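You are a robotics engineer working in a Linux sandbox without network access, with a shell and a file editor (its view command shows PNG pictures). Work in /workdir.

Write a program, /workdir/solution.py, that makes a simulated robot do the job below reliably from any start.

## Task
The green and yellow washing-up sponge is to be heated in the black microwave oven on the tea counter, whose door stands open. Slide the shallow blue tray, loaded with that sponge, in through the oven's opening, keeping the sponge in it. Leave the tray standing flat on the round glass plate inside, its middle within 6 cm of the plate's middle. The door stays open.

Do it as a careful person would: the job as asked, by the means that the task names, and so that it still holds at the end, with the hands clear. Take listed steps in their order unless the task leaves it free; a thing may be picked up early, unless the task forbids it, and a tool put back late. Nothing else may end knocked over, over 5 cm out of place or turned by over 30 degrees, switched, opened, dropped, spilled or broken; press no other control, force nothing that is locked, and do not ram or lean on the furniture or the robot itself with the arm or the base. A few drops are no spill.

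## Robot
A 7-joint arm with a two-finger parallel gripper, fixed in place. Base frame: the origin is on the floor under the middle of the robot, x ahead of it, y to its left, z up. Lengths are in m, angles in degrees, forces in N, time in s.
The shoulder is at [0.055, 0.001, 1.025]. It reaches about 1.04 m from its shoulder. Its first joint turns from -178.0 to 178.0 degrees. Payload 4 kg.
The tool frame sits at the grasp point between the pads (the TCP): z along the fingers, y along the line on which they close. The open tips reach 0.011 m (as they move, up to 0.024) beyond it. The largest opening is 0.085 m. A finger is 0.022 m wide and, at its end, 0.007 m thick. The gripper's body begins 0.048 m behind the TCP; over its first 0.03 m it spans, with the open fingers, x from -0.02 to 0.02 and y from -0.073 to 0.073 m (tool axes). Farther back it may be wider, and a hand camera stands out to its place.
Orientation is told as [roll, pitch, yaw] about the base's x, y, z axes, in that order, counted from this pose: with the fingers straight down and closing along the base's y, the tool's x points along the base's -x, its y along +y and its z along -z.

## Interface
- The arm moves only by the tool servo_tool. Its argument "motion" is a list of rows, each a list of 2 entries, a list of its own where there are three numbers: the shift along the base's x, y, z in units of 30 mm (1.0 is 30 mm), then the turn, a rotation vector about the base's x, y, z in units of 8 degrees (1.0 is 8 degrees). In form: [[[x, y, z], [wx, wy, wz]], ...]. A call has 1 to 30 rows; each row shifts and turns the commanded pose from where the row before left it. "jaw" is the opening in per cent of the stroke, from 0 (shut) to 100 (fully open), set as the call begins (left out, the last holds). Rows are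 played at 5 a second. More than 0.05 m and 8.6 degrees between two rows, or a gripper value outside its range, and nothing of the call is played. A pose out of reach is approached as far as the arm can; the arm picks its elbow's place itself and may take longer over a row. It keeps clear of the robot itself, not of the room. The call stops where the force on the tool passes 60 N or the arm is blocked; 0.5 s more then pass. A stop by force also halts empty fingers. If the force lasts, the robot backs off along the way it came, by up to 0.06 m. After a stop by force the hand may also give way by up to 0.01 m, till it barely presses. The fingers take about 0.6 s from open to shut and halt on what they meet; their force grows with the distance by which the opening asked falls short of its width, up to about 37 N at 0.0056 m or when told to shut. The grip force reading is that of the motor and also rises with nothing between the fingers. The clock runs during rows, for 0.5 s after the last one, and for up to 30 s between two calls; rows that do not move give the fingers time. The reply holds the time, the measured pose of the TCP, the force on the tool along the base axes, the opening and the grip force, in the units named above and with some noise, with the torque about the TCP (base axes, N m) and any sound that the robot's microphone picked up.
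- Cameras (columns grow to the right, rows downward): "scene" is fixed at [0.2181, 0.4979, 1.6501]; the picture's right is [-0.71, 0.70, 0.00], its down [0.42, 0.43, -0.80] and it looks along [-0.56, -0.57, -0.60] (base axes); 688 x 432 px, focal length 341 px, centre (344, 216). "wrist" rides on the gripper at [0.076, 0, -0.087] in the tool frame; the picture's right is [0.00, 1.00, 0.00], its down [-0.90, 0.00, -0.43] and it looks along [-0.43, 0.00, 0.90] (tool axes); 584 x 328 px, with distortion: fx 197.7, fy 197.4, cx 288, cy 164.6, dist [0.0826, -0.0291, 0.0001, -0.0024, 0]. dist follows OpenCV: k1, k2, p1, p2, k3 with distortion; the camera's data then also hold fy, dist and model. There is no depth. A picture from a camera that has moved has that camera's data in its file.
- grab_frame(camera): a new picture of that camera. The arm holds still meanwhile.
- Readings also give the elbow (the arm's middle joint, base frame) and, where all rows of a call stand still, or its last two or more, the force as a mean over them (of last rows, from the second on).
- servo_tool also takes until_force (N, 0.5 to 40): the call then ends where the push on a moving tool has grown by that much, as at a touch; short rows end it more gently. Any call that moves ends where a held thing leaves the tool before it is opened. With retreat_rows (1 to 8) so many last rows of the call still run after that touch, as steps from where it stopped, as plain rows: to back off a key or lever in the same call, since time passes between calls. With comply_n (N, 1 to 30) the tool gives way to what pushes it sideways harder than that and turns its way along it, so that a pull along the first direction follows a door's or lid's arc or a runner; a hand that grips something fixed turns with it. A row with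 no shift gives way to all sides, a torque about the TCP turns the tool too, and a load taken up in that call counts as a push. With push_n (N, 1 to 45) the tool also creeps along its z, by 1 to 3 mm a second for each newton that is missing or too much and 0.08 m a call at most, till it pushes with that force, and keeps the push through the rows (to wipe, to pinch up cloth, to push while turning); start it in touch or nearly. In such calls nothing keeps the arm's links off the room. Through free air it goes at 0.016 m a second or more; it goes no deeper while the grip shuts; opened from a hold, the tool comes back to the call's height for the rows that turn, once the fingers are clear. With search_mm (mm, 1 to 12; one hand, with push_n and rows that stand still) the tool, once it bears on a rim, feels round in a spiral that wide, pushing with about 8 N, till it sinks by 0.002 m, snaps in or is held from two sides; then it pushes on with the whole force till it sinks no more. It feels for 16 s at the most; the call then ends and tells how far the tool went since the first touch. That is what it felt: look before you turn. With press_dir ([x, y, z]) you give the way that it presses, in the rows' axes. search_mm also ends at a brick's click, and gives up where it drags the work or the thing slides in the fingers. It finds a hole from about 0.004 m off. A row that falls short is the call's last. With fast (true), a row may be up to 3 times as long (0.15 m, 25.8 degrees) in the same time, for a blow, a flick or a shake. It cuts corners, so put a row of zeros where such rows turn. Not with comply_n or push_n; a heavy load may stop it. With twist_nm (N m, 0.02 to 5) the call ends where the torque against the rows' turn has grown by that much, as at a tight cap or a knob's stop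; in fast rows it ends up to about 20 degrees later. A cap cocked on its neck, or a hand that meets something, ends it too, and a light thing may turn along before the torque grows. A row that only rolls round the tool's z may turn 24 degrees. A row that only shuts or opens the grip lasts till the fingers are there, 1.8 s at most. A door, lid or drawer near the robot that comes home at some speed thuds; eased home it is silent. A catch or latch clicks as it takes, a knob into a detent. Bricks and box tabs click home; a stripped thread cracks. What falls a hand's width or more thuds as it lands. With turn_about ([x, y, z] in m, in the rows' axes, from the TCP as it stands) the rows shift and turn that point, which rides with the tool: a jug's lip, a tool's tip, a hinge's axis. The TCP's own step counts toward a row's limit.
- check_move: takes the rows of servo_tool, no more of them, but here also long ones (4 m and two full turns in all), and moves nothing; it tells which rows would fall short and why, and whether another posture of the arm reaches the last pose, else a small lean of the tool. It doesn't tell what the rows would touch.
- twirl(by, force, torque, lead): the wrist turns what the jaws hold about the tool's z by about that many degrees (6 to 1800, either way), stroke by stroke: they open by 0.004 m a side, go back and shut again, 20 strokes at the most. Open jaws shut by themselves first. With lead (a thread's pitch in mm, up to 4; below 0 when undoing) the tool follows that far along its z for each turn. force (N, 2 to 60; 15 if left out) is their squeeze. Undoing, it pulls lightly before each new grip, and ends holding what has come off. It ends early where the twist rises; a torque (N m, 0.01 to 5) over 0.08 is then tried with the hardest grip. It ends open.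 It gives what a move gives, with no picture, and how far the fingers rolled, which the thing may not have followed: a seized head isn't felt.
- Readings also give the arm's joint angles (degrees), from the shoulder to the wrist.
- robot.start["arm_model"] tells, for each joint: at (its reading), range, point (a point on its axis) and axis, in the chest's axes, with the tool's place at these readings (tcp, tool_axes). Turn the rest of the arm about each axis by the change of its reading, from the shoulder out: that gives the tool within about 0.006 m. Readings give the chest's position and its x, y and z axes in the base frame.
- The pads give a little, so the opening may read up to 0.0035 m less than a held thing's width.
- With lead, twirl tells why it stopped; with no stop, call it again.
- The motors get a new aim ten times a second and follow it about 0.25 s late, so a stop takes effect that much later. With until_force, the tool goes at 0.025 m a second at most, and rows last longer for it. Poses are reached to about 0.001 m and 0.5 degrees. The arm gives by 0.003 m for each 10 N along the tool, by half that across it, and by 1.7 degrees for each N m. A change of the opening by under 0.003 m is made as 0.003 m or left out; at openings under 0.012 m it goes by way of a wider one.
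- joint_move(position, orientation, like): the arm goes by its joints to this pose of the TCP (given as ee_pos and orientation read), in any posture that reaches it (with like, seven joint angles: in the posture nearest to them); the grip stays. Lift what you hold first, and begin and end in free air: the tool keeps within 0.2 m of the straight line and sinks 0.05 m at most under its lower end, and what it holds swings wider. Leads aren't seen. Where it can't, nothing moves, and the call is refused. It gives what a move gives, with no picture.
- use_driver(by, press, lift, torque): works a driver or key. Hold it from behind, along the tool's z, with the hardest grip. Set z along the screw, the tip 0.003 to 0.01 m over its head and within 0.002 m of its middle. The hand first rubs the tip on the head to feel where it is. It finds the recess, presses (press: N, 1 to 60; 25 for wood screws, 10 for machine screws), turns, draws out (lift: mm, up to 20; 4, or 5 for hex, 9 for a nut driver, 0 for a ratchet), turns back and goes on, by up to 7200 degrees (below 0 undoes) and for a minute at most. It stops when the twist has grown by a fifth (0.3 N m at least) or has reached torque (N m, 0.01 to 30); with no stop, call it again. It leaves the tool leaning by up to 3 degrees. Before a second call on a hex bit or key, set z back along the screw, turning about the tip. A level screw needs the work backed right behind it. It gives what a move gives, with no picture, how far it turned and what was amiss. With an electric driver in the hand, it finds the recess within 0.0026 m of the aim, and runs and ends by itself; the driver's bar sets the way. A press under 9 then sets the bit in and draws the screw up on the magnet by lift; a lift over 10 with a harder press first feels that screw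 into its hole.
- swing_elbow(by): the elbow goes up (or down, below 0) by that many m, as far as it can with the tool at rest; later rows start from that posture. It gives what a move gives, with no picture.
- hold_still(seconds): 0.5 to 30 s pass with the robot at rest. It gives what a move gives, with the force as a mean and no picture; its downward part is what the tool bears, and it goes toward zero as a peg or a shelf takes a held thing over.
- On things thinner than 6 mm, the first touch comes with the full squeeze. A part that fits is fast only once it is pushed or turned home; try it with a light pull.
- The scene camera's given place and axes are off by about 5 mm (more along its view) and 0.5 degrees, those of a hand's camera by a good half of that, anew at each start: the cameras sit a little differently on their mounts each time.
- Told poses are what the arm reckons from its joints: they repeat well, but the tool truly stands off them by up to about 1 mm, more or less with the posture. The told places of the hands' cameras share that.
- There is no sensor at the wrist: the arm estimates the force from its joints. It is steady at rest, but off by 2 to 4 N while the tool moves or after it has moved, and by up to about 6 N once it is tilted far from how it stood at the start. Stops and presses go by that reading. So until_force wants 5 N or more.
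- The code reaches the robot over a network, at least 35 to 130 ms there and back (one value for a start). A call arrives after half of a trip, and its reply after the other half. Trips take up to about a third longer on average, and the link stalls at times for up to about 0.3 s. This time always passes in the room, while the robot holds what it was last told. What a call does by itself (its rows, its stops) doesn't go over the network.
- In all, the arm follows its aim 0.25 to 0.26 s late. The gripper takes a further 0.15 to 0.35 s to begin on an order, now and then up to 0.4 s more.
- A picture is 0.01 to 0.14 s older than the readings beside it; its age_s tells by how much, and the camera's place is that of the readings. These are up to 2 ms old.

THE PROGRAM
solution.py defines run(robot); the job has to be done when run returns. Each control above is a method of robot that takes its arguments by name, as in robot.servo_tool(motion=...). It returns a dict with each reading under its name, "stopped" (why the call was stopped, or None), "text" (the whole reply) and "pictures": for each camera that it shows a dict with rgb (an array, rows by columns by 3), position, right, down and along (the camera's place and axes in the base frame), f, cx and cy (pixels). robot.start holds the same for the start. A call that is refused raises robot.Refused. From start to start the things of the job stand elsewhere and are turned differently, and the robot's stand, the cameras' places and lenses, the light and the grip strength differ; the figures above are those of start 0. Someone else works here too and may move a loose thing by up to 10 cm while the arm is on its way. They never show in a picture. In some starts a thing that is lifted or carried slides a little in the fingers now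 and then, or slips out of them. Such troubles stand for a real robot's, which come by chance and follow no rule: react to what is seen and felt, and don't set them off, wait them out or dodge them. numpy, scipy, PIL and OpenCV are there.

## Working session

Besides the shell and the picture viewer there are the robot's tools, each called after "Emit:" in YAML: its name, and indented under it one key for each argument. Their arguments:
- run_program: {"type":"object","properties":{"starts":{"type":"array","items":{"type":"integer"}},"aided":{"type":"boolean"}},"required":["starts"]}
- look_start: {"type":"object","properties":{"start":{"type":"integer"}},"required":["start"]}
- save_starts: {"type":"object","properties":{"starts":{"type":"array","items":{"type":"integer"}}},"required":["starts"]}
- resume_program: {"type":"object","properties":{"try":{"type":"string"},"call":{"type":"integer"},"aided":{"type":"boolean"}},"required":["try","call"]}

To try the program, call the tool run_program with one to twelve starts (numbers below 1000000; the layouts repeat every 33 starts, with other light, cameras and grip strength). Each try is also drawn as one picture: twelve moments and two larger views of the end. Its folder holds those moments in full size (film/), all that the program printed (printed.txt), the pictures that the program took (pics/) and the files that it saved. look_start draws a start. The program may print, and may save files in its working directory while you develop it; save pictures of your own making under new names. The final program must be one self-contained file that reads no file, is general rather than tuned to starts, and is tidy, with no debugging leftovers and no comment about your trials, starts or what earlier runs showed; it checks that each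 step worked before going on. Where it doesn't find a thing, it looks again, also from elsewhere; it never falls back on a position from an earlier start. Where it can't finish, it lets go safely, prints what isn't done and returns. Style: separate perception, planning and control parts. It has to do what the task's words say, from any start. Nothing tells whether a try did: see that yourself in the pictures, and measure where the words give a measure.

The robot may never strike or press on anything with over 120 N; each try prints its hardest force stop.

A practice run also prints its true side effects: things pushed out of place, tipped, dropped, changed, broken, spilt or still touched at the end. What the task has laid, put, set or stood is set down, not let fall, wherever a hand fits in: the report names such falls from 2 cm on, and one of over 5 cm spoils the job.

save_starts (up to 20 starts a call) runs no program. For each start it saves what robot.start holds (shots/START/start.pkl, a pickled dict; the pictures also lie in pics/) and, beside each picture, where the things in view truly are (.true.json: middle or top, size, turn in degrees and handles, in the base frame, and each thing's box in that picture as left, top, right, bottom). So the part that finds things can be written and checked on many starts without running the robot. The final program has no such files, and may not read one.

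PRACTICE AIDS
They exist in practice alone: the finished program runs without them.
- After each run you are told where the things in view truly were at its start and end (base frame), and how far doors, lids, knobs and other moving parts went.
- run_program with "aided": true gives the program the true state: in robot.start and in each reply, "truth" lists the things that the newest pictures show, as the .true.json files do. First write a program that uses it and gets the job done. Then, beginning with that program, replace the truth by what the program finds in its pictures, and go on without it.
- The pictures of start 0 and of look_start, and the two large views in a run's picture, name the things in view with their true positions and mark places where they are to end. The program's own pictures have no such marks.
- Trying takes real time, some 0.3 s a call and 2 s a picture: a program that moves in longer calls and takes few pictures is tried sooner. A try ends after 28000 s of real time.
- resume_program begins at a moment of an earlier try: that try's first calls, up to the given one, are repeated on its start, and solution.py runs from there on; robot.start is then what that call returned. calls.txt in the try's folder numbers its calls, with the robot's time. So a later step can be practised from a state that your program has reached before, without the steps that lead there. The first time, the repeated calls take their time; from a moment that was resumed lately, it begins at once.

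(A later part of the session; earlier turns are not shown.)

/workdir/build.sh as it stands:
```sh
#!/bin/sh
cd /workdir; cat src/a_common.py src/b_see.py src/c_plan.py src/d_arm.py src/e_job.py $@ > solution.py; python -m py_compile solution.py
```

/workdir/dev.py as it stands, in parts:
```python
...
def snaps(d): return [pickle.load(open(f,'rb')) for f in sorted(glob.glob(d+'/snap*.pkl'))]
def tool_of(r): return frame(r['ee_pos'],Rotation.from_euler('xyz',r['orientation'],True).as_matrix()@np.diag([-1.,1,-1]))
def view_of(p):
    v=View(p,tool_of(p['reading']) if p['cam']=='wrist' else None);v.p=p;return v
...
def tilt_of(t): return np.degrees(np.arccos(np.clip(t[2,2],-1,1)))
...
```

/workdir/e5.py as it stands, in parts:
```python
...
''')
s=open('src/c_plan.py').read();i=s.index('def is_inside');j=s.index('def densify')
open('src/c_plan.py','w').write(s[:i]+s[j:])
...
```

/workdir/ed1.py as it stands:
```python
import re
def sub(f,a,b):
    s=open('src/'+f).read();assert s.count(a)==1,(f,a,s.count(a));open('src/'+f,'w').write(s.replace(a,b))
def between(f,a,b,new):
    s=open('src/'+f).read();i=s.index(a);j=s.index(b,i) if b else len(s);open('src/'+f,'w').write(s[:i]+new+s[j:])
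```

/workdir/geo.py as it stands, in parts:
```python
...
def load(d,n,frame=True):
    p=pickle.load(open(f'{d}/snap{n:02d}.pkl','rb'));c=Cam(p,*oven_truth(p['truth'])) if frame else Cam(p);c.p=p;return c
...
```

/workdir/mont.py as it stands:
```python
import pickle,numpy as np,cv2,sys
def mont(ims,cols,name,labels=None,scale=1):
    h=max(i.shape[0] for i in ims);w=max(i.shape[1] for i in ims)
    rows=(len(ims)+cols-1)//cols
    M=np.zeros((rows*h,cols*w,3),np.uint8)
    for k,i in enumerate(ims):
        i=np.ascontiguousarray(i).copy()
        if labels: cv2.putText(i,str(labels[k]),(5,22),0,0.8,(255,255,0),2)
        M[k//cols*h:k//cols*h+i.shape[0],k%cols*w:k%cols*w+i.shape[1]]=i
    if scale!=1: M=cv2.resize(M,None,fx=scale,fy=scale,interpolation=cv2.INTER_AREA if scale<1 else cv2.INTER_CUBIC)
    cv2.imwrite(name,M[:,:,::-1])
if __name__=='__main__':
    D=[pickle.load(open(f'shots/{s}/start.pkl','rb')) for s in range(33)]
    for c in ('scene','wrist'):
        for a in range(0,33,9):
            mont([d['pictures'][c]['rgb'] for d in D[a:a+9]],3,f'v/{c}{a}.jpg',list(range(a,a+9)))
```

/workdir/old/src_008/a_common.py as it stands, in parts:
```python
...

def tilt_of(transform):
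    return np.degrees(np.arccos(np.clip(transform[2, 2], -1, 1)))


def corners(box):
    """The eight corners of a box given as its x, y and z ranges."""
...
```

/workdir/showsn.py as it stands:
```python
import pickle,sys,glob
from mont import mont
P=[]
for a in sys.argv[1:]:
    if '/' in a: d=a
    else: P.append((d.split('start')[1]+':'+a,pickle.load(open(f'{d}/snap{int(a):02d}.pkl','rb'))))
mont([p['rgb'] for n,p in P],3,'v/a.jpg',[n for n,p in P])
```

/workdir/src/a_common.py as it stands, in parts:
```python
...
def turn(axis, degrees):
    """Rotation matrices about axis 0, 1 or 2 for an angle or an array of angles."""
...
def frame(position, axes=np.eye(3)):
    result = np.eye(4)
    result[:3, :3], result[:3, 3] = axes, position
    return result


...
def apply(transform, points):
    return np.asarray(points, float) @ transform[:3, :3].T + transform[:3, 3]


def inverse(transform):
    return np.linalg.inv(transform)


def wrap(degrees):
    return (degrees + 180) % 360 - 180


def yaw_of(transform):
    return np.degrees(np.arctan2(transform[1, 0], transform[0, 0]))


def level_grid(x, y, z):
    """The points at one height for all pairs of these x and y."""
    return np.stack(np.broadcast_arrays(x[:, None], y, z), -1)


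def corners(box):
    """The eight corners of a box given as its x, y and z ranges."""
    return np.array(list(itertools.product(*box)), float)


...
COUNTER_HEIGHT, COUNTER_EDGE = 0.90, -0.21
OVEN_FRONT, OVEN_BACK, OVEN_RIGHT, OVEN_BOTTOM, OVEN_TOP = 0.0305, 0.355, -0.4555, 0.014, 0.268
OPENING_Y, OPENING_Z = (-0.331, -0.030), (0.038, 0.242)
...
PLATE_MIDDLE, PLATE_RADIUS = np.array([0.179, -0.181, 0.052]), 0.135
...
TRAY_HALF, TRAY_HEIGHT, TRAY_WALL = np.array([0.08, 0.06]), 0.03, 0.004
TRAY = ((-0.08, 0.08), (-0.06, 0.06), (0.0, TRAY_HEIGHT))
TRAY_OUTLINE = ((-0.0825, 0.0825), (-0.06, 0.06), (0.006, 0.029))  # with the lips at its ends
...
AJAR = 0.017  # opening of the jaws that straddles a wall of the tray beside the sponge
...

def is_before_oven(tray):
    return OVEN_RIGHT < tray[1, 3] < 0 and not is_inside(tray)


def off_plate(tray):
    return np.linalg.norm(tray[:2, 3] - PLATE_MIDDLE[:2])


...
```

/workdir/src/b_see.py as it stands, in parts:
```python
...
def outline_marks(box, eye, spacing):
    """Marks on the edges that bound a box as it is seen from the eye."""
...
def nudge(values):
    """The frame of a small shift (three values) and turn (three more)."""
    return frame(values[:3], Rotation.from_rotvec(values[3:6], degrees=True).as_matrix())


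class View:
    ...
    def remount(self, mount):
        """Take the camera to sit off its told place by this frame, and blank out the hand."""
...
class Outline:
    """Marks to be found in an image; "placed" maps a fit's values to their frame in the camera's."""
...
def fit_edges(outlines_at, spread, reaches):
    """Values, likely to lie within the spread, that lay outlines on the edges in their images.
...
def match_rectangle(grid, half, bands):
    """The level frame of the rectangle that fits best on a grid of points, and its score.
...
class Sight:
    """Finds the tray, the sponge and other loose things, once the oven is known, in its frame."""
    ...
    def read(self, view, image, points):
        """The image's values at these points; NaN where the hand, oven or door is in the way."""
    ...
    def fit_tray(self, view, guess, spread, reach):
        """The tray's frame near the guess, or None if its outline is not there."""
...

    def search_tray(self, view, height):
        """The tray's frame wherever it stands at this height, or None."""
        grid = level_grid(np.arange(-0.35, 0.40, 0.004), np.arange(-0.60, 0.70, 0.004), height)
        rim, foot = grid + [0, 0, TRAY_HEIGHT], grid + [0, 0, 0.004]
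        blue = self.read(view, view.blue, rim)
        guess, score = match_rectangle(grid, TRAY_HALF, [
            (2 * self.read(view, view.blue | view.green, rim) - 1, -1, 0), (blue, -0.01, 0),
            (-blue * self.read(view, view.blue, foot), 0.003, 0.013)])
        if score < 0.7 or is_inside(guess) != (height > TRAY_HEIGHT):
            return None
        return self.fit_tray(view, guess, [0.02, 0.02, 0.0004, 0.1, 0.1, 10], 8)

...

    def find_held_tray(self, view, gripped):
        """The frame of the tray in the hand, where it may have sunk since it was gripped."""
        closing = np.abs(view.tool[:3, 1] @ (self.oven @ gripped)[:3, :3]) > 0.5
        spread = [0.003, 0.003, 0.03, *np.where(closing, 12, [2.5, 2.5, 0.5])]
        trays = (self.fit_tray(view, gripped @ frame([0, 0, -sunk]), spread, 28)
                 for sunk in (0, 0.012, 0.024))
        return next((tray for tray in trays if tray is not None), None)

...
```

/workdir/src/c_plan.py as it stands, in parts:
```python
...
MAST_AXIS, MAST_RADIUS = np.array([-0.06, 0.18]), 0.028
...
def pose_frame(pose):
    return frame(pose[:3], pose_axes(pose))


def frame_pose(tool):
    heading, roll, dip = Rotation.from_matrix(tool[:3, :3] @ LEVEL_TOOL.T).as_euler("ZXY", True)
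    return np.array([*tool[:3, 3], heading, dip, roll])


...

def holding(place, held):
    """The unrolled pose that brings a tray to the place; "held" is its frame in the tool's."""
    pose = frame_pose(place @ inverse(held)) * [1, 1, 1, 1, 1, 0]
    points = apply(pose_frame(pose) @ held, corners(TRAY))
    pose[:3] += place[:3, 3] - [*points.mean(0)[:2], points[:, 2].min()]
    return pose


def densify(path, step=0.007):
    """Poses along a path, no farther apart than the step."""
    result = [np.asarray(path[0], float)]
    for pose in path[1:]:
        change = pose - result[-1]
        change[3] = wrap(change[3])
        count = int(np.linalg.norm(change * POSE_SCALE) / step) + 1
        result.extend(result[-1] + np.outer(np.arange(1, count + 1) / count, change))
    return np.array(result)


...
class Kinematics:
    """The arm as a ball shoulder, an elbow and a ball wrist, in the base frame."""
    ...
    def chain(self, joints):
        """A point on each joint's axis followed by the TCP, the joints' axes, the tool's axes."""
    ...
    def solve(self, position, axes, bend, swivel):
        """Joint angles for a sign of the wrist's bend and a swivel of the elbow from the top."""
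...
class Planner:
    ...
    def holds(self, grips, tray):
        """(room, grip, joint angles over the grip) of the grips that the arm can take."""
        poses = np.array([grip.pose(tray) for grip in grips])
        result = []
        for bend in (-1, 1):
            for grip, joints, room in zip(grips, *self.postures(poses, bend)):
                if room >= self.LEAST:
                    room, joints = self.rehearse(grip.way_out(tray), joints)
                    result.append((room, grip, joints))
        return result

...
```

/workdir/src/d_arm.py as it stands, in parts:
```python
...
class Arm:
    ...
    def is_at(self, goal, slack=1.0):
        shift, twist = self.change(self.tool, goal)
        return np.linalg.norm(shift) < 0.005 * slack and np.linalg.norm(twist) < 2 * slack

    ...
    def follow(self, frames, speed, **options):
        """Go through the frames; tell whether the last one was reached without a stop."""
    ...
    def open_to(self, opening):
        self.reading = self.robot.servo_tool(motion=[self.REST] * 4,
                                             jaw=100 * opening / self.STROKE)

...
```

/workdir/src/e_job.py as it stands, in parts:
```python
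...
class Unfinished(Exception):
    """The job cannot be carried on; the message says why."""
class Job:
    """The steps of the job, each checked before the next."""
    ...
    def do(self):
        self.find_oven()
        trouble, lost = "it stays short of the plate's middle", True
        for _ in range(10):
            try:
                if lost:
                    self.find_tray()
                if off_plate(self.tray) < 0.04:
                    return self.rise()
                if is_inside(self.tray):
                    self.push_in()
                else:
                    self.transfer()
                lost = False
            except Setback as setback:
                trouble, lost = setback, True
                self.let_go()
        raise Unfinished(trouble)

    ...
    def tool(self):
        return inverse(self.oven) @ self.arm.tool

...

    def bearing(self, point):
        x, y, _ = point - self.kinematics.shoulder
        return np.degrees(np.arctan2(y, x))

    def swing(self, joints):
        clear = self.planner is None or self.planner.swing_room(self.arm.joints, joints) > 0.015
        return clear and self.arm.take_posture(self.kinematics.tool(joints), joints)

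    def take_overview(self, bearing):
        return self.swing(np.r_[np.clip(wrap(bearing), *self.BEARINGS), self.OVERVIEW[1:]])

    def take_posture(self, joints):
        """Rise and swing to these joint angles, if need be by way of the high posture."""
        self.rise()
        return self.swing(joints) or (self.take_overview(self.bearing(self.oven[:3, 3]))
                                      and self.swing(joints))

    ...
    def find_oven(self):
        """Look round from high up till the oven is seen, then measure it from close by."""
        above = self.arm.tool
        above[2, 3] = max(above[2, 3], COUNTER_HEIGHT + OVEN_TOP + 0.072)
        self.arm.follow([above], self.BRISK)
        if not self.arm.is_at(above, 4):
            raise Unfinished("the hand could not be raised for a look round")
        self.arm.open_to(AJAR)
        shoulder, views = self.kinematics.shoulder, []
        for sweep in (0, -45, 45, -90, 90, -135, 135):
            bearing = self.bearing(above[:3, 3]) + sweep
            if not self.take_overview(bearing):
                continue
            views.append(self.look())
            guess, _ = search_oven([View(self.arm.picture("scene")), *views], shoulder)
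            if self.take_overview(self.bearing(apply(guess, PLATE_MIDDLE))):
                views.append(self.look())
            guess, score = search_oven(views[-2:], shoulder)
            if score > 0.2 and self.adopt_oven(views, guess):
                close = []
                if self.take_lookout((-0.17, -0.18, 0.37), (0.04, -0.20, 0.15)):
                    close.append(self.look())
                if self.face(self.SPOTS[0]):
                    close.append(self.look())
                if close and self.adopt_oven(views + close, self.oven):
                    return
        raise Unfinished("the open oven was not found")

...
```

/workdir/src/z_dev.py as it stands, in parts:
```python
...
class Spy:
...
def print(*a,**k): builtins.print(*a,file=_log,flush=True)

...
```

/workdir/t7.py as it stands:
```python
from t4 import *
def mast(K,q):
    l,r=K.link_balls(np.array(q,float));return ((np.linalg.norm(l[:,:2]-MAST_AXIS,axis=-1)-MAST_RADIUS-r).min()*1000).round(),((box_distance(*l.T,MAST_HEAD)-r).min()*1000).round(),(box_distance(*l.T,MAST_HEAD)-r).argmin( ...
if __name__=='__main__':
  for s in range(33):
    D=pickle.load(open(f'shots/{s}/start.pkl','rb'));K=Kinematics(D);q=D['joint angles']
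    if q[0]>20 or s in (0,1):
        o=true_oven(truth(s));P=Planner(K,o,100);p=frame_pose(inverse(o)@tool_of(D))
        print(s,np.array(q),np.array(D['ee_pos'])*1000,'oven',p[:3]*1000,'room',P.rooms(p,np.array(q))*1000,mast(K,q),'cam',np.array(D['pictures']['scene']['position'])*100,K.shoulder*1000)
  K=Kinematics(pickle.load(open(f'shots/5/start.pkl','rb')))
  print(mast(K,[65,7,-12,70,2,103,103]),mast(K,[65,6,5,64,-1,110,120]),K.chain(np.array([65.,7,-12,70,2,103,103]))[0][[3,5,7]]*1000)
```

Emit:
run_program:
  starts: [38,73,93]
  aided: true

```text
start 38: the program ran to its end; ended at 9 s after 6 calls; force stops 0; side effects: none; picture: runs/012_start38/film.png
truly, at the start (base frame, m): ticket tray middle [0.068, 0.75, 0.915], turned 38.0 degrees; microwave power dial middle [0.416, 0.358, 1.094], turned to 180.0 degrees (shut 0.0, open 180.0); microwave door middle [0.033, 0.587, 1.041], turned to 100.0 degrees (shut 0.0, open 100.0); microwave timer dial middle [0.416, 0.358, 0.997], turned to -0.0 degrees (shut 0.0, open 300.0)
truly, at the end (base frame, m): ticket tray middle [0.068, 0.75, 0.915], turned 38.0 degrees; microwave power dial middle [0.416, 0.358, 1.094], turned to 180.0 degrees (shut 0.0, open 180.0); microwave timer dial middle [0.416, 0.358, 0.997], turned to -0.0 degrees (shut 0.0, open 300.0)
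truly, parts that move: microwave power dial turns from 0 (shut) to 180 (open) degrees: 180 at the start, 180 to 180 on the way, 180 at the end; microwave door turns from 0 (shut) to 100 (open) degrees: 100 at the start, 100 to 100 on the way, 100 at the end; microwave timer dial turns from 0 (shut) to 300 (open) degrees: -0 at the start, -0 to -0 on the way, -0 at the end
0 every row is in reach {'stopped': None, 'every row is in reach': '', 'truth': [{'name': 'ticket tray', 'centre': [0.068, 0.75, 0.915], 'size': [0.16, 0.12, 0.03], 'yaw': 38.0, 'tilt': 0, 'foot_top_z': [0.9, 0.93]}, {'name': 'microwave power dial', 'centre': [0.416, 0.358, 1.094], 'handles': [[0.416, 0.358, 1.094]], 'moves': 'turns', 'axis': [0.78, 0.62, 0.0], 'pivot': [0.427, 0.366, 1.094], 'now': 180.0, 'shut_open': [0.0, 180.0]}, {'name': 'microwave door', 'centre': [0.033, 0.587, 1.041], 'handles': [[-0.12, 0.563, 1.041]], 'moves': 'turns', 'axis': [0.0, 0.0, -1.0], 'pivot': [0.177, 0.681, 1.035], 'now': 100.0, 'shut_open': [0.0, 100.0]}, {'name': 'microwave timer dial', 'centre': [0.416, 0.358, 0.997], 'handles': [[0.416, 0.358, 0.997]], 'moves': 'turns', 'axis': [0.78, 0.62, 0.0], 'pivot': [0.427, 0.366, 0.997], 'now': -0.0, 'shut_open': [0.0, 300.0]}]}
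-4 every row is in reach 
-8 every row is in reach 
-16 every row is in reach 
True None [ 70.4   8.2   4.2  61.6  -0.7 110.1 105.6] [0.1969, 0.3292, 1.2398]
True [46.9 -5.1  1.7 75.1  0.4 55.9 -0.1]

start 73: the program ran to its end; ended at 10 s after 6 calls; force stops 0; side effects: none; picture: runs/012_start73/film.png
truly, at the start (base frame, m): ticket tray middle [0.225, 0.547, 0.915], turned 52.0 degrees; microwave door middle [0.222, 0.372, 1.041], turned to 100.0 degrees (shut 0.0, open 100.0); counter sponge middle [0.225, 0.547, 0.92]; mug middle [0.12, 0.656, 0.947], turned -38.0 degrees; mug middle [0.01, 0.743, 0.947], turned -38.0 degrees
truly, at the end (base frame, m): ticket tray middle [0.225, 0.547, 0.915], turned 52.0 degrees; microwave power dial middle [0.647, 0.237, 1.094], turned to 180.0 degrees (shut 0.0, open 180.0); microwave door middle [0.222, 0.372, 1.041], turned to 100.0 degrees (shut 0.0, open 100.0)
truly, parts that move: microwave door turns from 0 (shut) to 100 (open) degrees: 100 at the start, 100 to 100 on the way, 100 at the end; microwave power dial turns from 0 (shut) to 180 (open) degrees: 180 at the start, 180 to 180 on the way, 180 at the end
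0 every row is in reach {'stopped': None, 'every row is in reach': '', 'truth': [{'name': 'ticket tray', 'centre': [0.225, 0.547, 0.915], 'size': [0.16, 0.12, 0.03], 'yaw': 52.0, 'tilt': 0, 'foot_top_z': [0.9, 0.93]}, {'name': 'microwave door', 'centre': [0.222, 0.372, 1.041], 'handles': [[0.079, 0.314, 1.041]], 'moves': 'turns', 'axis': [0.0, 0.0, -1.0], 'pivot': [0.341, 0.496, 1.035], 'now': 100.0, 'shut_open': [0.0, 100.0]}, {'name': 'counter sponge', 'centre': [0.225, 0.547, 0.92], 'corners': [[0.23, 0.601, 0.907], [0.174, 0.53, 0.907], [0.221, 0.493, 0.907], [0.277, 0.564, 0.933]], 'top_z': 0.935}, {'name': 'mug', 'centre': [0.12, 0.656, 0.947], 'size': [0.116, 0.078, 0.095], 'yaw': -38.0, 'tilt': 0, 'foot_top_z': [0.9, 0.995], 'handles': [[0.162, 0.623, 0.955]]}, {'name': 'mug', 'centre': [0.01, 0.743, 0.947], 'size': [0.116, 0.078, 0.095], 'yaw': -38.0, 'tilt': 0, 'foot_top_z': [0.9, 0.995], 'handles': [[0.052, 0.709, 0.955]]}]}
-4 every row is in reach 
-8 every row is in reach 
-16 every row is in reach 
True None [ 60.9  11.2 -23.2  59.    4.5 110.5  89.7] [0.1369, 0.3591, 1.2396]
True [40.1 -4.9 -3.8 74.9 -1.5 55.9  1.4]

start 93: the program ran to its end; ended at 9 s after 6 calls; force stops 0; side effects: none; picture: runs/012_start93/film.png
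truly, at the start (base frame, m): ticket tray middle [0.123, 0.619, 0.915], turned 51.0 degrees; microwave door middle [0.135, 0.464, 1.041], turned to 100.0 degrees (shut 0.0, open 100.0); counter sponge middle [0.123, 0.619, 0.92]
truly, at the end (base frame, m): ticket tray middle [0.123, 0.619, 0.915], turned 51.0 degrees; microwave power dial middle [0.56, 0.327, 1.094], turned to 180.0 degrees (shut 0.0, open 180.0); microwave timer dial middle [0.56, 0.327, 0.997], turned to -0.0 degrees (shut 0.0, open 300.0); microwave door middle [0.135, 0.464, 1.041], turned to 100.0 degrees (shut 0.0, open 100.0)
truly, parts that move: microwave door turns from 0 (shut) to 100 (open) degrees: 100 at the start, 100 to 100 on the way, 100 at the end; microwave power dial turns from 0 (shut) to 180 (open) degrees: 180 at the start, 180 to 180 on the way, 180 at the end; microwave timer dial turns from 0 (shut) to 300 (open) degrees: -0 at the start, -0 to -0 on the way, -0 at the end
0 every row is in reach {'stopped': None, 'every row is in reach': '', 'truth': [{'name': 'ticket tray', 'centre': [0.123, 0.619, 0.915], 'size': [0.16, 0.12, 0.03], 'yaw': 51.0, 'tilt': 0, 'foot_top_z': [0.9, 0.93]}, {'name': 'microwave door', 'centre': [0.135, 0.464, 1.041], 'handles': [[-0.008, 0.407, 1.041]], 'moves': 'turns', 'axis': [0.0, 0.0, -1.0], 'pivot': [0.255, 0.588, 1.035], 'now': 100.0, 'shut_open': [0.0, 100.0]}, {'name': 'counter sponge', 'centre': [0.123, 0.619, 0.92], 'corners': [[0.127, 0.672, 0.907], [0.071, 0.602, 0.907], [0.118, 0.565, 0.907], [0.174, 0.635, 0.933]], 'top_z': 0.935}]}
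-4 every row is in reach 
-8 every row is in reach 
-16 every row is in reach 
True None [ 65.2   9.7 -11.6  60.2   2.  110.1  95.9] [0.1586, 0.349, 1.2396]
True [48.  -5.1  2.6 75.2  0.9 55.8 -0.5]
```

```bash
cd /workdir && cat > t9.py <<'E'
from t7 import *
for s in [38,73,93,170,24]:
    D=pickle.load(open(f'shots/{s}/start.pkl','rb'));K=Kinematics(D);q=np.array(D['joint angles'])
    T=tool_of(D);A=T.copy();A[2,3]=1.24
    for sw in (-25,-15,15,25):
        g=K.solve(A[:3,3],A[:3,:3],1,sw)
        Q=np.linspace(q,g,20);p=K.chain(Q)[0][:,-1]
        print(s,sw,g.round(),*mast(K,g),'dev',(np.linalg.norm(p[:,:2]-p[0,:2],axis=1).max()*1000).round(),((p[:,2]-p[0,2]).min()*1000).round())
E
python t9.py
```

```text
38 -25 [121.  15.  68.  61. -15. 112. 120.] -5.0 -44.0 6 dev 9.0 0.0
38 -15 [111.  11.  49.  61.  -9. 111. 114.] 25.0 -41.0 5 dev 4.0 0.0
38 15 [ 40.  11. -49.  61.   9. 111.  95.] 110.0 16.0 4 dev 6.0 0.0
38 25 [ 30.  15. -68.  61.  15. 112.  89.] 132.0 41.0 4 dev 10.0 0.0
73 -25 [127.  16.  63.  59. -15. 112. 109.] -12.0 -55.0 7 dev 12.0 0.0
73 -15 [116.  12.  44.  59.  -9. 111. 103.] 12.0 -51.0 6 dev 7.0 0.0
73 15 [ 55.  12. -44.  59.   9. 111.  85.] 81.0 -1.0 5 dev 8.0 0.0
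73 25 [ 45.  16. -63.  59.  15. 112.  79.] 100.0 9.0 8 dev 13.0 0.0
93 -25 [125.  16.  64.  60. -15. 112. 113.] -7.0 -47.0 6 dev 8.0 0.0
93 -15 [114.  12.  45.  60.  -9. 111. 107.] 20.0 -47.0 6 dev 4.0 0.0
93 15 [ 50.  12. -45.  60.   9. 111.  89.] 93.0 6.0 4 dev 6.0 0.0
93 25 [ 40.  16. -64.  60.  15. 112.  83.] 112.0 24.0 8 dev 11.0 0.0
170 -25 [120.  15.  69.  62. -15. 112. 123.] -4.0 -37.0 5 dev 9.0 0.0
170 -15 [110.  11.  50.  62.  -9. 111. 116.] 27.0 -40.0 5 dev 5.0 0.0
170 15 [ 36.  11. -50.  62.   9. 111.  98.] 116.0 19.0 4 dev 7.0 0.0
170 25 [ 26.  15. -69.  62.  15. 112.  92.] 139.0 45.0 4 dev 12.0 0.0
24 -25 [119.  15.  69.  62. -15. 112. 124.] -4.0 -37.0 5 dev 15.0 0.0
24 -15 [109.  11.  50.  62.  -9. 111. 117.] 27.0 -39.0 5 dev 10.0 0.0
24 15 [ 35.  11. -50.  62.   9. 111.  99.] 118.0 21.0 4 dev 11.0 0.0
24 25 [ 25.  15. -69.  62.  15. 112.  93.] 142.0 47.0 4 dev 16.0 0.0
```

```bash
cd /workdir && python - <<'E'
from ed1 import *
between('e_job.py','        above = self.arm.tool\n','        self.arm.open_to(AJAR)\n        shoulder','        self.raise_hand()\n')
sub('e_job.py','''        shoulder, views = self.kinematics.shoulder, []
        for sweep in (0, -45, 45, -90, 90, -135, 135):
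            bearing = self.bearing(above[:3, 3]) + sweep
            if not self.take_overview(bearing):''','''        shoulder, first, views = self.kinematics.shoulder, self.bearing(self.arm.tool[:3, 3]), []
        for sweep in (0, -45, 45, -90, 90, -135, 135):
            if not self.take_overview(first + sweep):''')
sub('e_job.py','''    def bearing(self, point):
        x, y, _ = point - self.kinematics.shoulder
        return np.degrees(np.arctan2(y, x))
''','''    def bearing(self, point):
        x, y = point[:2] - self.kinematics.shoulder[:2]
        return np.degrees(np.arctan2(y, x))

    def raise_hand(self):
        """Go straight up past the oven's height; if the mast is in the way, lean the elbow off."""
        above = self.arm.tool
        above[2, 3] = max(above[2, 3], COUNTER_HEIGHT + OVEN_TOP + 0.072)
        away = np.sign(wrap(self.bearing(MAST_AXIS) - self.bearing(above[:3, 3])))
        postures = (self.kinematics.solve(above[:3, 3], above[:3, :3], 1, away * swivel)
                    for swivel in (15, 25, 35))
        if not (self.arm.follow([above], self.BRISK) or self.arm.is_at(above, 2)
                or any(self.arm.take_posture(above, joints) for joints in postures)):
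            raise Unfinished("the hand could not be raised for a look round")
''')
E
cat > src/y_exp.py <<'E'

def run(robot):
    job=Job(Spy(robot));job.raise_hand();print(job.take_overview(job.bearing(job.arm.tool[:3,3])))
E
./build.sh src/z_dev.py src/y_exp.py
```

```text
(no output)
```

Emit:
run_program:
  starts: [38,73,93,170]
  aided: true

```text
start 38: the program ran to its end; ended at 10 s after 3 calls; force stops 0; side effects: none; picture: runs/013_start38/film.png
truly, at the start (base frame, m): ticket tray middle [0.068, 0.75, 0.915], turned 38.0 degrees; microwave power dial middle [0.416, 0.358, 1.094], turned to 180.0 degrees (shut 0.0, open 180.0); microwave door middle [0.033, 0.587, 1.041], turned to 100.0 degrees (shut 0.0, open 100.0); microwave timer dial middle [0.416, 0.358, 0.997], turned to -0.0 degrees (shut 0.0, open 300.0)
truly, at the end (base frame, m): ticket tray middle [0.068, 0.75, 0.915], turned 38.0 degrees; microwave power dial middle [0.416, 0.358, 1.094], turned to 180.0 degrees (shut 0.0, open 180.0); microwave timer dial middle [0.416, 0.358, 0.997], turned to -0.0 degrees (shut 0.0, open 300.0)
truly, parts that move: microwave power dial turns from 0 (shut) to 180 (open) degrees: 180 at the start, 180 to 180 on the way, 180 at the end; microwave door turns from 0 (shut) to 100 (open) degrees: 100 at the start, 100 to 100 on the way, 100 at the end; microwave timer dial turns from 0 (shut) to 300 (open) degrees: -0 at the start, -0 to -0 on the way, -0 at the end

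start 73: the program ran to its end; ended at 8 s after 2 calls; force stops 0; side effects: none; picture: runs/013_start73/film.png
truly, at the start (base frame, m): ticket tray middle [0.225, 0.547, 0.915], turned 52.0 degrees; microwave door middle [0.222, 0.372, 1.041], turned to 100.0 degrees (shut 0.0, open 100.0); counter sponge middle [0.225, 0.547, 0.92]; mug middle [0.12, 0.656, 0.947], turned -38.0 degrees; mug middle [0.01, 0.743, 0.947], turned -38.0 degrees
truly, at the end (base frame, m): ticket tray middle [0.225, 0.547, 0.915], turned 52.0 degrees; microwave power dial middle [0.647, 0.237, 1.094], turned to 180.0 degrees (shut 0.0, open 180.0); microwave door middle [0.222, 0.372, 1.041], turned to 100.0 degrees (shut 0.0, open 100.0)
truly, parts that move: microwave door turns from 0 (shut) to 100 (open) degrees: 100 at the start, 100 to 100 on the way, 100 at the end; microwave power dial turns from 0 (shut) to 180 (open) degrees: 180 at the start, 180 to 180 on the way, 180 at the end

start 93: the program ran to its end; ended at 8 s after 2 calls; force stops 0; side effects: none; picture: runs/013_start93/film.png
truly, at the start (base frame, m): ticket tray middle [0.123, 0.619, 0.915], turned 51.0 degrees; microwave door middle [0.135, 0.464, 1.041], turned to 100.0 degrees (shut 0.0, open 100.0); counter sponge middle [0.123, 0.619, 0.92]
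truly, at the end (base frame, m): ticket tray middle [0.123, 0.619, 0.915], turned 51.0 degrees; microwave power dial middle [0.56, 0.327, 1.094], turned to 180.0 degrees (shut 0.0, open 180.0); microwave timer dial middle [0.56, 0.327, 0.997], turned to -0.0 degrees (shut 0.0, open 300.0); microwave door middle [0.135, 0.464, 1.041], turned to 100.0 degrees (shut 0.0, open 100.0)
truly, parts that move: microwave door turns from 0 (shut) to 100 (open) degrees: 100 at the start, 100 to 100 on the way, 100 at the end; microwave power dial turns from 0 (shut) to 180 (open) degrees: 180 at the start, 180 to 180 on the way, 180 at the end; microwave timer dial turns from 0 (shut) to 300 (open) degrees: -0 at the start, -0 to -0 on the way, -0 at the end

start 170: the program ran to its end; ended at 8 s after 2 calls; force stops 0; side effects: none; picture: runs/013_start170/film.png
truly, at the start (base frame, m): ticket tray middle [0.068, 0.75, 0.915], turned 38.0 degrees; microwave plate top [0.43, 0.651, 0.952], turned -52.0 degrees; microwave power dial middle [0.416, 0.358, 1.094], turned to 180.0 degrees (shut 0.0, open 180.0); microwave timer dial middle [0.416, 0.358, 0.997], turned to -0.0 degrees (shut 0.0, open 300.0); microwave door middle [0.033, 0.587, 1.041], turned to 100.0 degrees (shut 0.0, open 100.0)
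truly, at the end (base frame, m): ticket tray middle [0.068, 0.75, 0.915], turned 38.0 degrees; microwave power dial middle [0.416, 0.358, 1.094], turned to 180.0 degrees (shut 0.0, open 180.0); microwave timer dial middle [0.416, 0.358, 0.997], turned to -0.0 degrees (shut 0.0, open 300.0)
truly, parts that move: microwave power dial turns from 0 (shut) to 180 (open) degrees: 180 at the start, 180 to 180 on the way, 180 at the end; microwave timer dial turns from 0 (shut) to 300 (open) degrees: -0 at the start, -0 to -0 on the way, -0 at the end; microwave door turns from 0 (shut) to 100 (open) degrees: 100 at the start, 100 to 100 on the way, 100 at the end
```

```bash
cd /workdir && for d in runs/013_*; do echo $d; cut -c1-200 $d/log.txt; done
```

```text
runs/013_start170
  #1 servo 5 t 1.6 [0.1637, 0.3379, 1.2399] q [73, 8, 1, 62, 0, 110, 107] F [0.1, -0.2, -0.6] w 0.0851 0.0 ([0.068, 0.75, 0.915], 38.0, 0)  
  #2 joint 0 t 7.7 [0.4202, 0.3601, 1.3692] q [45, -5, 0, 75, 0, 56, 0] F [0.3, 0.7, -2.4] w 0.0851 0.1 ([0.068, 0.75, 0.915], 38.0, 0)  
True
runs/013_start38
  #1 servo 5 t 1.9 [0.1498, 0.3446, 1.2051] q [65, 7, -12, 70, 2, 103, 103] F [0.9, 0.1, 0.3] w 0.0851 0.0 ([0.068, 0.75, 0.915], 38.0, 0) stopped in row 4: the arm was blocked (arm near the robot's b
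  #2 joint 0 t 4.3 [0.1501, 0.3451, 1.2394] q [41, 13, -48, 60, 10, 111, 95] F [-2.1, 0.9, -1.0] w 0.0851 0.1 ([0.068, 0.75, 0.915], 38.0, 0)  {'stops so far': 1}
  #3 joint 0 t 9.9 [0.4199, 0.3597, 1.3692] q [39, -5, -4, 75, -2, 56, 2] F [1.2, -0.8, 0.6] w 0.0851 0.1 ([0.068, 0.75, 0.915], 38.0, 0)  {'stops so far': 1}
True
runs/013_start73
  #1 servo 7 t 3.2 [0.0862, 0.3663, 1.2404] q [61, 12, -35, 58, 8, 111, 87] F [2.2, 0.6, -0.7] w 0.0852 0.1 ([0.225, 0.547, 0.915], 52.0, 0)  
  #2 joint 0 t 8.4 [0.4201, 0.3598, 1.3698] q [43, -5, -1, 75, -1, 56, 1] F [-2.4, -0.9, 2.4] w 0.0852 0.0 ([0.225, 0.547, 0.915], 52.0, 0)  
True
runs/013_start93
  #1 servo 5 t 2.8 [0.1083, 0.3597, 1.2404] q [59, 12, -32, 59, 6, 111, 92] F [2.4, 0.5, -0.4] w 0.0851 0.1 ([0.123, 0.619, 0.915], 51.0, 0)  
  #2 joint 0 t 8.2 [0.4203, 0.3599, 1.3699] q [43, -5, -2, 75, -1, 56, 1] F [2.2, 0.1, -0.5] w 0.0851 0.1 ([0.123, 0.619, 0.915], 51.0, 0)  
True
```

```bash
cd /workdir && sed -n '/#46 /,$p' runs/010_start40/log.txt | cut -c1-230 | head -40; python showsn.py runs/010_start40 16 17 18 19 20 23
```

```text
  #46 snap15 wrist ([0.453, 0.265, 0.952], 62.0, 1)
>> measure_hold 0.9s slide 1.2 [ 0.3 -0.2  0. ] at [-0.1105 -0.2304  0.0367] yaw 10.3 tilt 0.5 ERR [-1.9 -1.  -0.2] -0.0 true tilt 1
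>> pick_up 18.6s Grip(quarter=0, side=-1, dip=29.0, along=np.float64(-0.028000000000000004))
>> room 0.0s 0.0224
  #47 servo 8 t 119.0 [0.4707, 0.2755, 1.0824] q [4, 3, -10, 130, 78, -33, -55] F [-2.0, 0.0, -2.7] w 0.0036 25.0 ([0.442, 0.333, 1.065], 51.0, 0)  
  #48 snap16 wrist ([0.442, 0.333, 1.065], 51.0, 0)
>> measure_hold 1.3s slide 3.2 [-0.1  0.8  0.1] at [-0.0645 -0.1803  0.1494] yaw 0.1 tilt 0.8 ERR [-1.4 -0.5  0.1] 0.7 true tilt 0
>> carry 10.7s 
  #49 servo 18 t 123.3 [0.5545, 0.3819, 1.0091] q [22, 25, -7, 118, 42, -28, -25] F [-1.7, 0.4, -1.6] w 0.0 23.3 ([0.484, 0.351, 0.941], 58.0, 20) stopped in row 18: the held thing left the tool; the commanded pose is now the meas
!! measure_hold Setback the tray slipped out of the fingers
!! slide_in Setback the tray slipped out of the fingers
  #50 servo 4 t 125.0 [0.5546, 0.3819, 1.0089] q [22, 25, -7, 118, 42, -28, -25] F [-2.7, -0.2, -1.9] w 0.0168 0.1 ([0.484, 0.351, 0.941], 58.0, 20)  
  #51 servo 30 t 131.6 [0.4975, 0.3047, 1.0156] q [15, 22, -2, 137, 41, -53, -14] F [-1.8, 1.2, -1.5] w 0.0168 0.0 ([0.484, 0.351, 0.941], 58.0, 20)  
  #52 servo 5 t 133.3 [0.4848, 0.29, 1.0223] q [13, 16, -2, 137, 48, -46, -20] F [-1.4, 0.5, -1.6] w 0.0168 0.0 ([0.484, 0.351, 0.941], 58.0, 20)  
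>> set_down 12.3s 
  #53 servo 13 t 137.5 [0.4493, 0.2876, 1.2646] q [18, -15, -2, 119, 96, -25, -89] F [-0.3, 0.1, -2.1] w 0.0168 0.1 ([0.484, 0.351, 0.941], 58.0, 20)  
>> let_go 18.2s 
  #54 snap17 wrist ([0.484, 0.351, 0.941], 58.0, 20)
  #55 joint 0 t 153.1 [0.4085, 0.341, 1.2645] q [-96, 16, -142, 106, 1, 26, 10] F [-1.8, 0.5, -1.7] w 0.0168 0.0 ([0.484, 0.351, 0.941], 58.0, 20)  
>> room 0.0s 0.0337
  #56 servo 11 t 155.9 [0.4091, 0.3413, 1.0605] q [-35, 15, -80, 135, -4, -18, 20] F [-0.4, -0.2, -2.0] w 0.0168 0.1 ([0.484, 0.351, 0.941], 58.0, 20)  
>> descend 21.2s 
>> face 21.2s 
  #57 snap18 wrist ([0.484, 0.351, 0.941], 58.0, 20)
  #58 servo 11 t 161.0 [0.4092, 0.3407, 1.2647] q [-95, 16, -141, 105, 1, 26, 10] F [-0.8, -0.5, -2.1] w 0.0168 0.1 ([0.484, 0.351, 0.941], 58.0, 20)  
  #59 joint 0 t 167.4 [0.1746, 0.4041, 1.301] q [31, 15, -62, 51, 14, 104, 2] F [0.6, 1.0, -2.1] w 0.0168 0.0 ([0.484, 0.351, 0.941], 58.0, 20)  
>> face 12.8s 
  #60 snap19 wrist ([0.484, 0.351, 0.941], 58.0, 20)
  #61 joint 0 t 173.1 [0.3614, 0.2301, 1.3028] q [-23, 12, -81, 57, 16, 104, -7] F [-0.5, 0.9, -1.9] w 0.0168 0.2 ([0.484, 0.351, 0.941], 58.0, 20)  
>> face 6.2s 
  #62 snap20 wrist ([0.484, 0.351, 0.941], 58.0, 20)
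  #63 joint 0 t 179.9 [0.1803, 0.565, 1.269] q [59, 27, -41, 41, 21, 92, -3] F [-0.6, 0.5, -0.6] w 0.0168 0.1 ([0.484, 0.351, 0.941], 58.0, 20)  
>> face 7.7s 
  #64 snap21 wrist ([0.484, 0.351, 0.941], 58.0, 20)
  #65 joint 0 t 185.5 [0.0325, 0.5206, 1.2806] q [65, 27, -39, 37, -1, 102, 44] F [0.4, 1.6, -1.0] w 0.0168 0.0 ([0.484, 0.351, 0.941], 58.0, 20)  
>> face 6.3s 
  #66 snap22 wrist ([0.484, 0.351, 0.941], 58.0, 20)
  #67 joint 0 t 195.7 [0.4084, 0.3409, 1.2644] q [-96, 15, -142, 105, 1, 26, 10] F [-2.2, 0.9, 0.0] w 0.0168 0.2 ([0.484, 0.351, 0.941], 58.0, 20)  
>> room 0.0s 0.0337
  #68 servo 11 t 198.5 [0.409, 0.3411, 1.0598] q [-34, 15, -80, 135, -4, -19, 20] F [-1.2, 0.3, -0.3] w 0.0168 0.1 ([0.484, 0.351, 0.941], 58.0, 20)  
```

View /workdir/v/a.jpg

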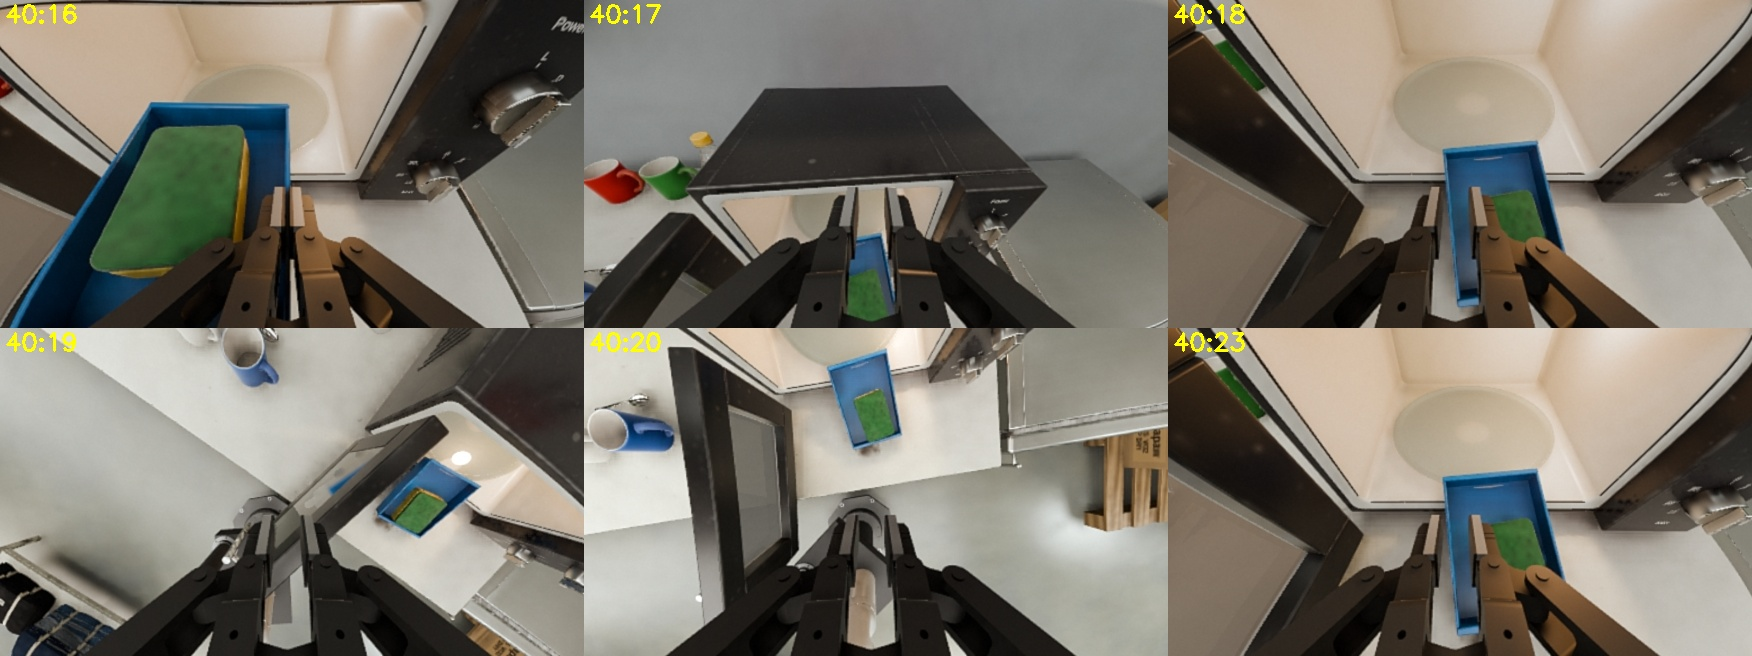

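```bash
cd /workdir && cp -r src old/src_013 && python - <<'E'
from ed1 import *
between('c_plan.py','def holding(place, held):','def densify','''def holding(place, held):
    """The pose, square to a place, that brings a tray there; "held" is its frame in the tool's."""
    pose = frame_pose(inverse(held)) * [1, 1, 1, 1, 1, 0]
    points = apply(pose_frame(pose) @ held, corners(TRAY))
    pose[:3] -= [*points.mean(0)[:2], points[:, 2].min()]
    return frame_pose(place @ pose_frame(pose))


''')
sub('c_plan.py','''        poses = np.array([grip.pose(tray) for grip in grips])
        result = []''','''        grips = [grip for grip in grips if abs(grip.pose(tray)[5]) < 10]
        poses = np.array([grip.pose(tray) for grip in grips]).reshape(-1, 6)
        result = []''')
E
cat > q12.py <<'E'
from dev import *
d='runs/010_start40';oven,ang,mount=pickle.load(open(d+'/fit.pkl','rb'));S=Sight(oven,ang)
P=snaps(d)
t=P[20]['truth']['ticket tray'];print(t,apply(inverse(oven),t['centre']),t['yaw']-yaw_of(oven))
def fit(view, guess, spread, reach):
    def placed(values): return inverse(view.camera) @ S.oven @ guess @ nudge(values)
    def outlines_at(values):
        marks = outline_marks(TRAY_OUTLINE, inverse(placed(values))[:3, 3], 0.004)
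        seen = S.read(view, view.free, apply(guess @ nudge(values), marks[:, 0])) > 0
        return [Outline(view, view.blueness, marks[seen], placed)]
    values, hits, count = fit_edges(outlines_at, np.array(spread), np.geomspace(reach, 2.5, 5))
    return guess @ nudge(values),hits,count
for n in (17,18,19,20):
    v=view_of(P[n]);v.remount(mount)
    for name,sup in [('c',np.eye(4)),('p',frame([0,0,.052]))]+[(s,frame([.044,0,.052],turn(1,-s))) for s in (20,28)]:
        grid = level_grid(np.arange(-0.35, 0.40, 0.004), np.arange(-0.60, 0.70, 0.004), 0)
        rim, foot = apply(sup,grid + [0, 0, TRAY_HEIGHT]), apply(sup,grid + [0, 0, 0.004])
        blue = S.read(v, v.blue, rim)
        guess, score = match_rectangle(grid, TRAY_HALF, [(2 * S.read(v, v.blue | v.green, rim) - 1, -1, 0), (blue, -0.01, 0),(-blue * S.read(v, v.blue, foot), 0.003, 0.013)])
        f,h,c=fit(v,sup@guess,[.02,.02,.0004,.1,.1,10] if name in('c','p') else [.02,.02,.01,4,6,10],8)
        print(n,name,'%.2f'%score,h,c,apply(f,[0,0,.015]),'yaw %.1f tilt %.1f'%(yaw_of(f),tilt_of(f)),'low %.3f'%apply(f,corners(TRAY))[:,2].min())
E
python q12.py
```

```text
{'name': 'ticket tray', 'centre': [0.484, 0.351, 0.941], 'size': [0.16, 0.12, 0.03], 'yaw': 58.0, 'tilt': 20, 'foot_top_z': [0.9, 0.982]} [-0.0256 -0.2027  0.0405] 6.338627064538869
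17 c 0.39 3 90 [0.298  0.2731 0.015 ] yaw 57.5 tilt 0.0 low -0.000
17 p 0.28 14 87 [0.2421 0.2147 0.067 ] yaw -90.5 tilt 0.0 low 0.052
17 20 0.10 0 49 [0.1873 0.116  0.1201] yaw -64.4 tilt 20.0 low 0.075
17 28 0.07 0 45 [0.1694 0.092  0.1357] yaw -68.5 tilt 28.0 low 0.081
18 c 0.56 19 36 [-0.03   -0.1912  0.015 ] yaw -93.8 tilt 0.0 low -0.000
18 p 0.84 41 72 [-0.0338 -0.1881  0.0669] yaw -3.4 tilt 0.0 low 0.052
18 20 0.81 69 70 [-0.025  -0.201   0.0414] yaw 5.5 tilt 17.5 low 0.002
18 28 0.82 69 70 [-0.0251 -0.2015  0.041 ] yaw 6.1 tilt 18.7 low 0.000
19 c 1.03 61 102 [-0.0255 -0.2138  0.015 ] yaw -1.4 tilt 0.0 low 0.000
19 p 1.16 73 135 [-0.0307 -0.1868  0.067 ] yaw -2.1 tilt 0.0 low 0.052
19 20 1.39 137 143 [-0.0265 -0.1997  0.0433] yaw 7.3 tilt 20.1 low -0.000
19 28 1.49 137 143 [-0.0265 -0.2001  0.0425] yaw 7.5 tilt 20.6 low -0.002
20 c 0.51 87 108 [-0.0243 -0.2003  0.0151] yaw 7.7 tilt 0.0 low 0.000
20 p 0.69 85 152 [-0.0325 -0.2042  0.0668] yaw 7.7 tilt 0.0 low 0.052
20 20 0.81 142 142 [-0.0257 -0.202   0.0432] yaw 6.5 tilt 17.4 low 0.005
20 28 0.84 142 142 [-0.0256 -0.2021  0.0433] yaw 6.5 tilt 18.6 low 0.003
```

```bash
cd /workdir && python - <<'E'
from ed1 import *
between('b_see.py','    def search_tray(self, view, height):','    def find_held_tray','''    def search_tray(self, view, support):
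        """The tray's rough frame wherever it rests on the plane of this frame, or None."""
        grid = level_grid(np.arange(-0.35, 0.40, 0.004), np.arange(-0.60, 0.70, 0.004), 0)
        rim, foot = (apply(support, grid + [0, 0, height]) for height in (TRAY_HEIGHT, 0.004))
        blue = self.read(view, view.blue, rim)
        guess, score = match_rectangle(grid, TRAY_HALF, [
            (2 * self.read(view, view.blue | view.green, rim) - 1, -1, 0), (blue, -0.01, 0),
            (-blue * self.read(view, view.blue, foot), 0.003, 0.013)])
        return support @ guess if score > 0.7 else None

    def find_tray(self, view):
        """The frame of the tray on the counter, on the plate or leaning on its edge, or None."""
        ramp = frame(PLATE_MIDDLE - [PLATE_RADIUS, 0, 0], turn(1, -24))
        flat, loose = [0.02, 0.02, 0.0004, 0.1, 0.1, 10], [0.02, 0.02, 0.01, 8, 8, 10]
        for support, spread, possible in ((np.eye(4), flat, lambda tray: not crosses_sill(tray)),
                                          (frame([0, 0, PLATE_MIDDLE[2]]), flat, is_inside),
                                          (ramp, loose, crosses_sill)):
            guess = self.search_tray(view, support)
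            if guess is not None and possible(guess):
                tray = self.fit_tray(view, guess, spread, 8)
                if tray is not None:
                    return tray
        return None

''')
sub('a_common.py','''def is_before_oven(tray):''','''def crosses_sill(tray):
    nose = apply(tray, corners(TRAY))[:, 0].max()
    return nose > OVEN_FRONT + 0.008 and OPENING_Y[0] < tray[1, 3] < OPENING_Y[1]


def is_before_oven(tray):''')
sub('a_common.py','''def level_grid(x, y, z):''','''def tilt_of(transform):
    return np.degrees(np.arccos(min(transform[2, 2], 1)))


def level_grid(x, y, z):''')
sub('e_job.py','if off_plate(self.tray) < 0.04:','if off_plate(self.tray) < 0.04 and tilt_of(self.tray) < 5:')
E
./build.sh src/z_dev.py; sed -n 47,55p runs/010_start40/calls.txt
```

```text
47 119.0 s servo_tool
48 119.1 s grab_frame
49 123.3 s servo_tool
50 125.0 s servo_tool
51 131.6 s servo_tool
52 133.3 s servo_tool
53 137.5 s servo_tool
54 137.6 s grab_frame
55 153.1 s joint_move
```

Emit:
resume_program:
  try: "010_start40"
  call: 53
  aided: true

```text
start 40: the program ran to its end; ended at 397 s after 84 calls; force stops 0; side effects: none; picture: runs/014_start40/film.png
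truly, at the start (base frame, m): ticket tray middle [0.225, 0.547, 0.915], turned 52.0 degrees; microwave plate top [0.594, 0.525, 0.952], turned -38.0 degrees; microwave door middle [0.222, 0.372, 1.041], turned to 100.0 degrees (shut 0.0, open 100.0); counter sponge middle [0.225, 0.547, 0.92]; mug middle [0.12, 0.656, 0.947], turned -38.0 degrees
truly, at the end (base frame, m): ticket tray middle [0.578, 0.507, 0.967], turned 50.0 degrees; microwave power dial middle [0.647, 0.237, 1.094], turned to 180.0 degrees (shut 0.0, open 180.0); microwave timer dial middle [0.647, 0.237, 0.997], turned to -0.0 degrees (shut 0.0, open 300.0); counter sponge middle [0.563, 0.484, 0.972]; microwave turntable middle [0.594, 0.525, 0.948], turned to -12.7 degrees (shut 0.0, open 90.0); microwave door middle [0.222, 0.372, 1.041], turned to 100.0 degrees (shut 0.0, open 100.0)
truly, parts that move: microwave door turns from 0 (shut) to 100 (open) degrees: 100 at the start, 100 to 100 on the way, 100 at the end; microwave power dial turns from 0 (shut) to 180 (open) degrees: 180 at the start, 180 to 180 on the way, 180 at the end; microwave timer dial turns from 0 (shut) to 300 (open) degrees: -0 at the start, -0 to -0 on the way, -0 at the end; microwave turntable turns from 0 (shut) to 90 (open) degrees: 0 at the start, -12.7 to 0 on the way, -12.7 at the end
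```

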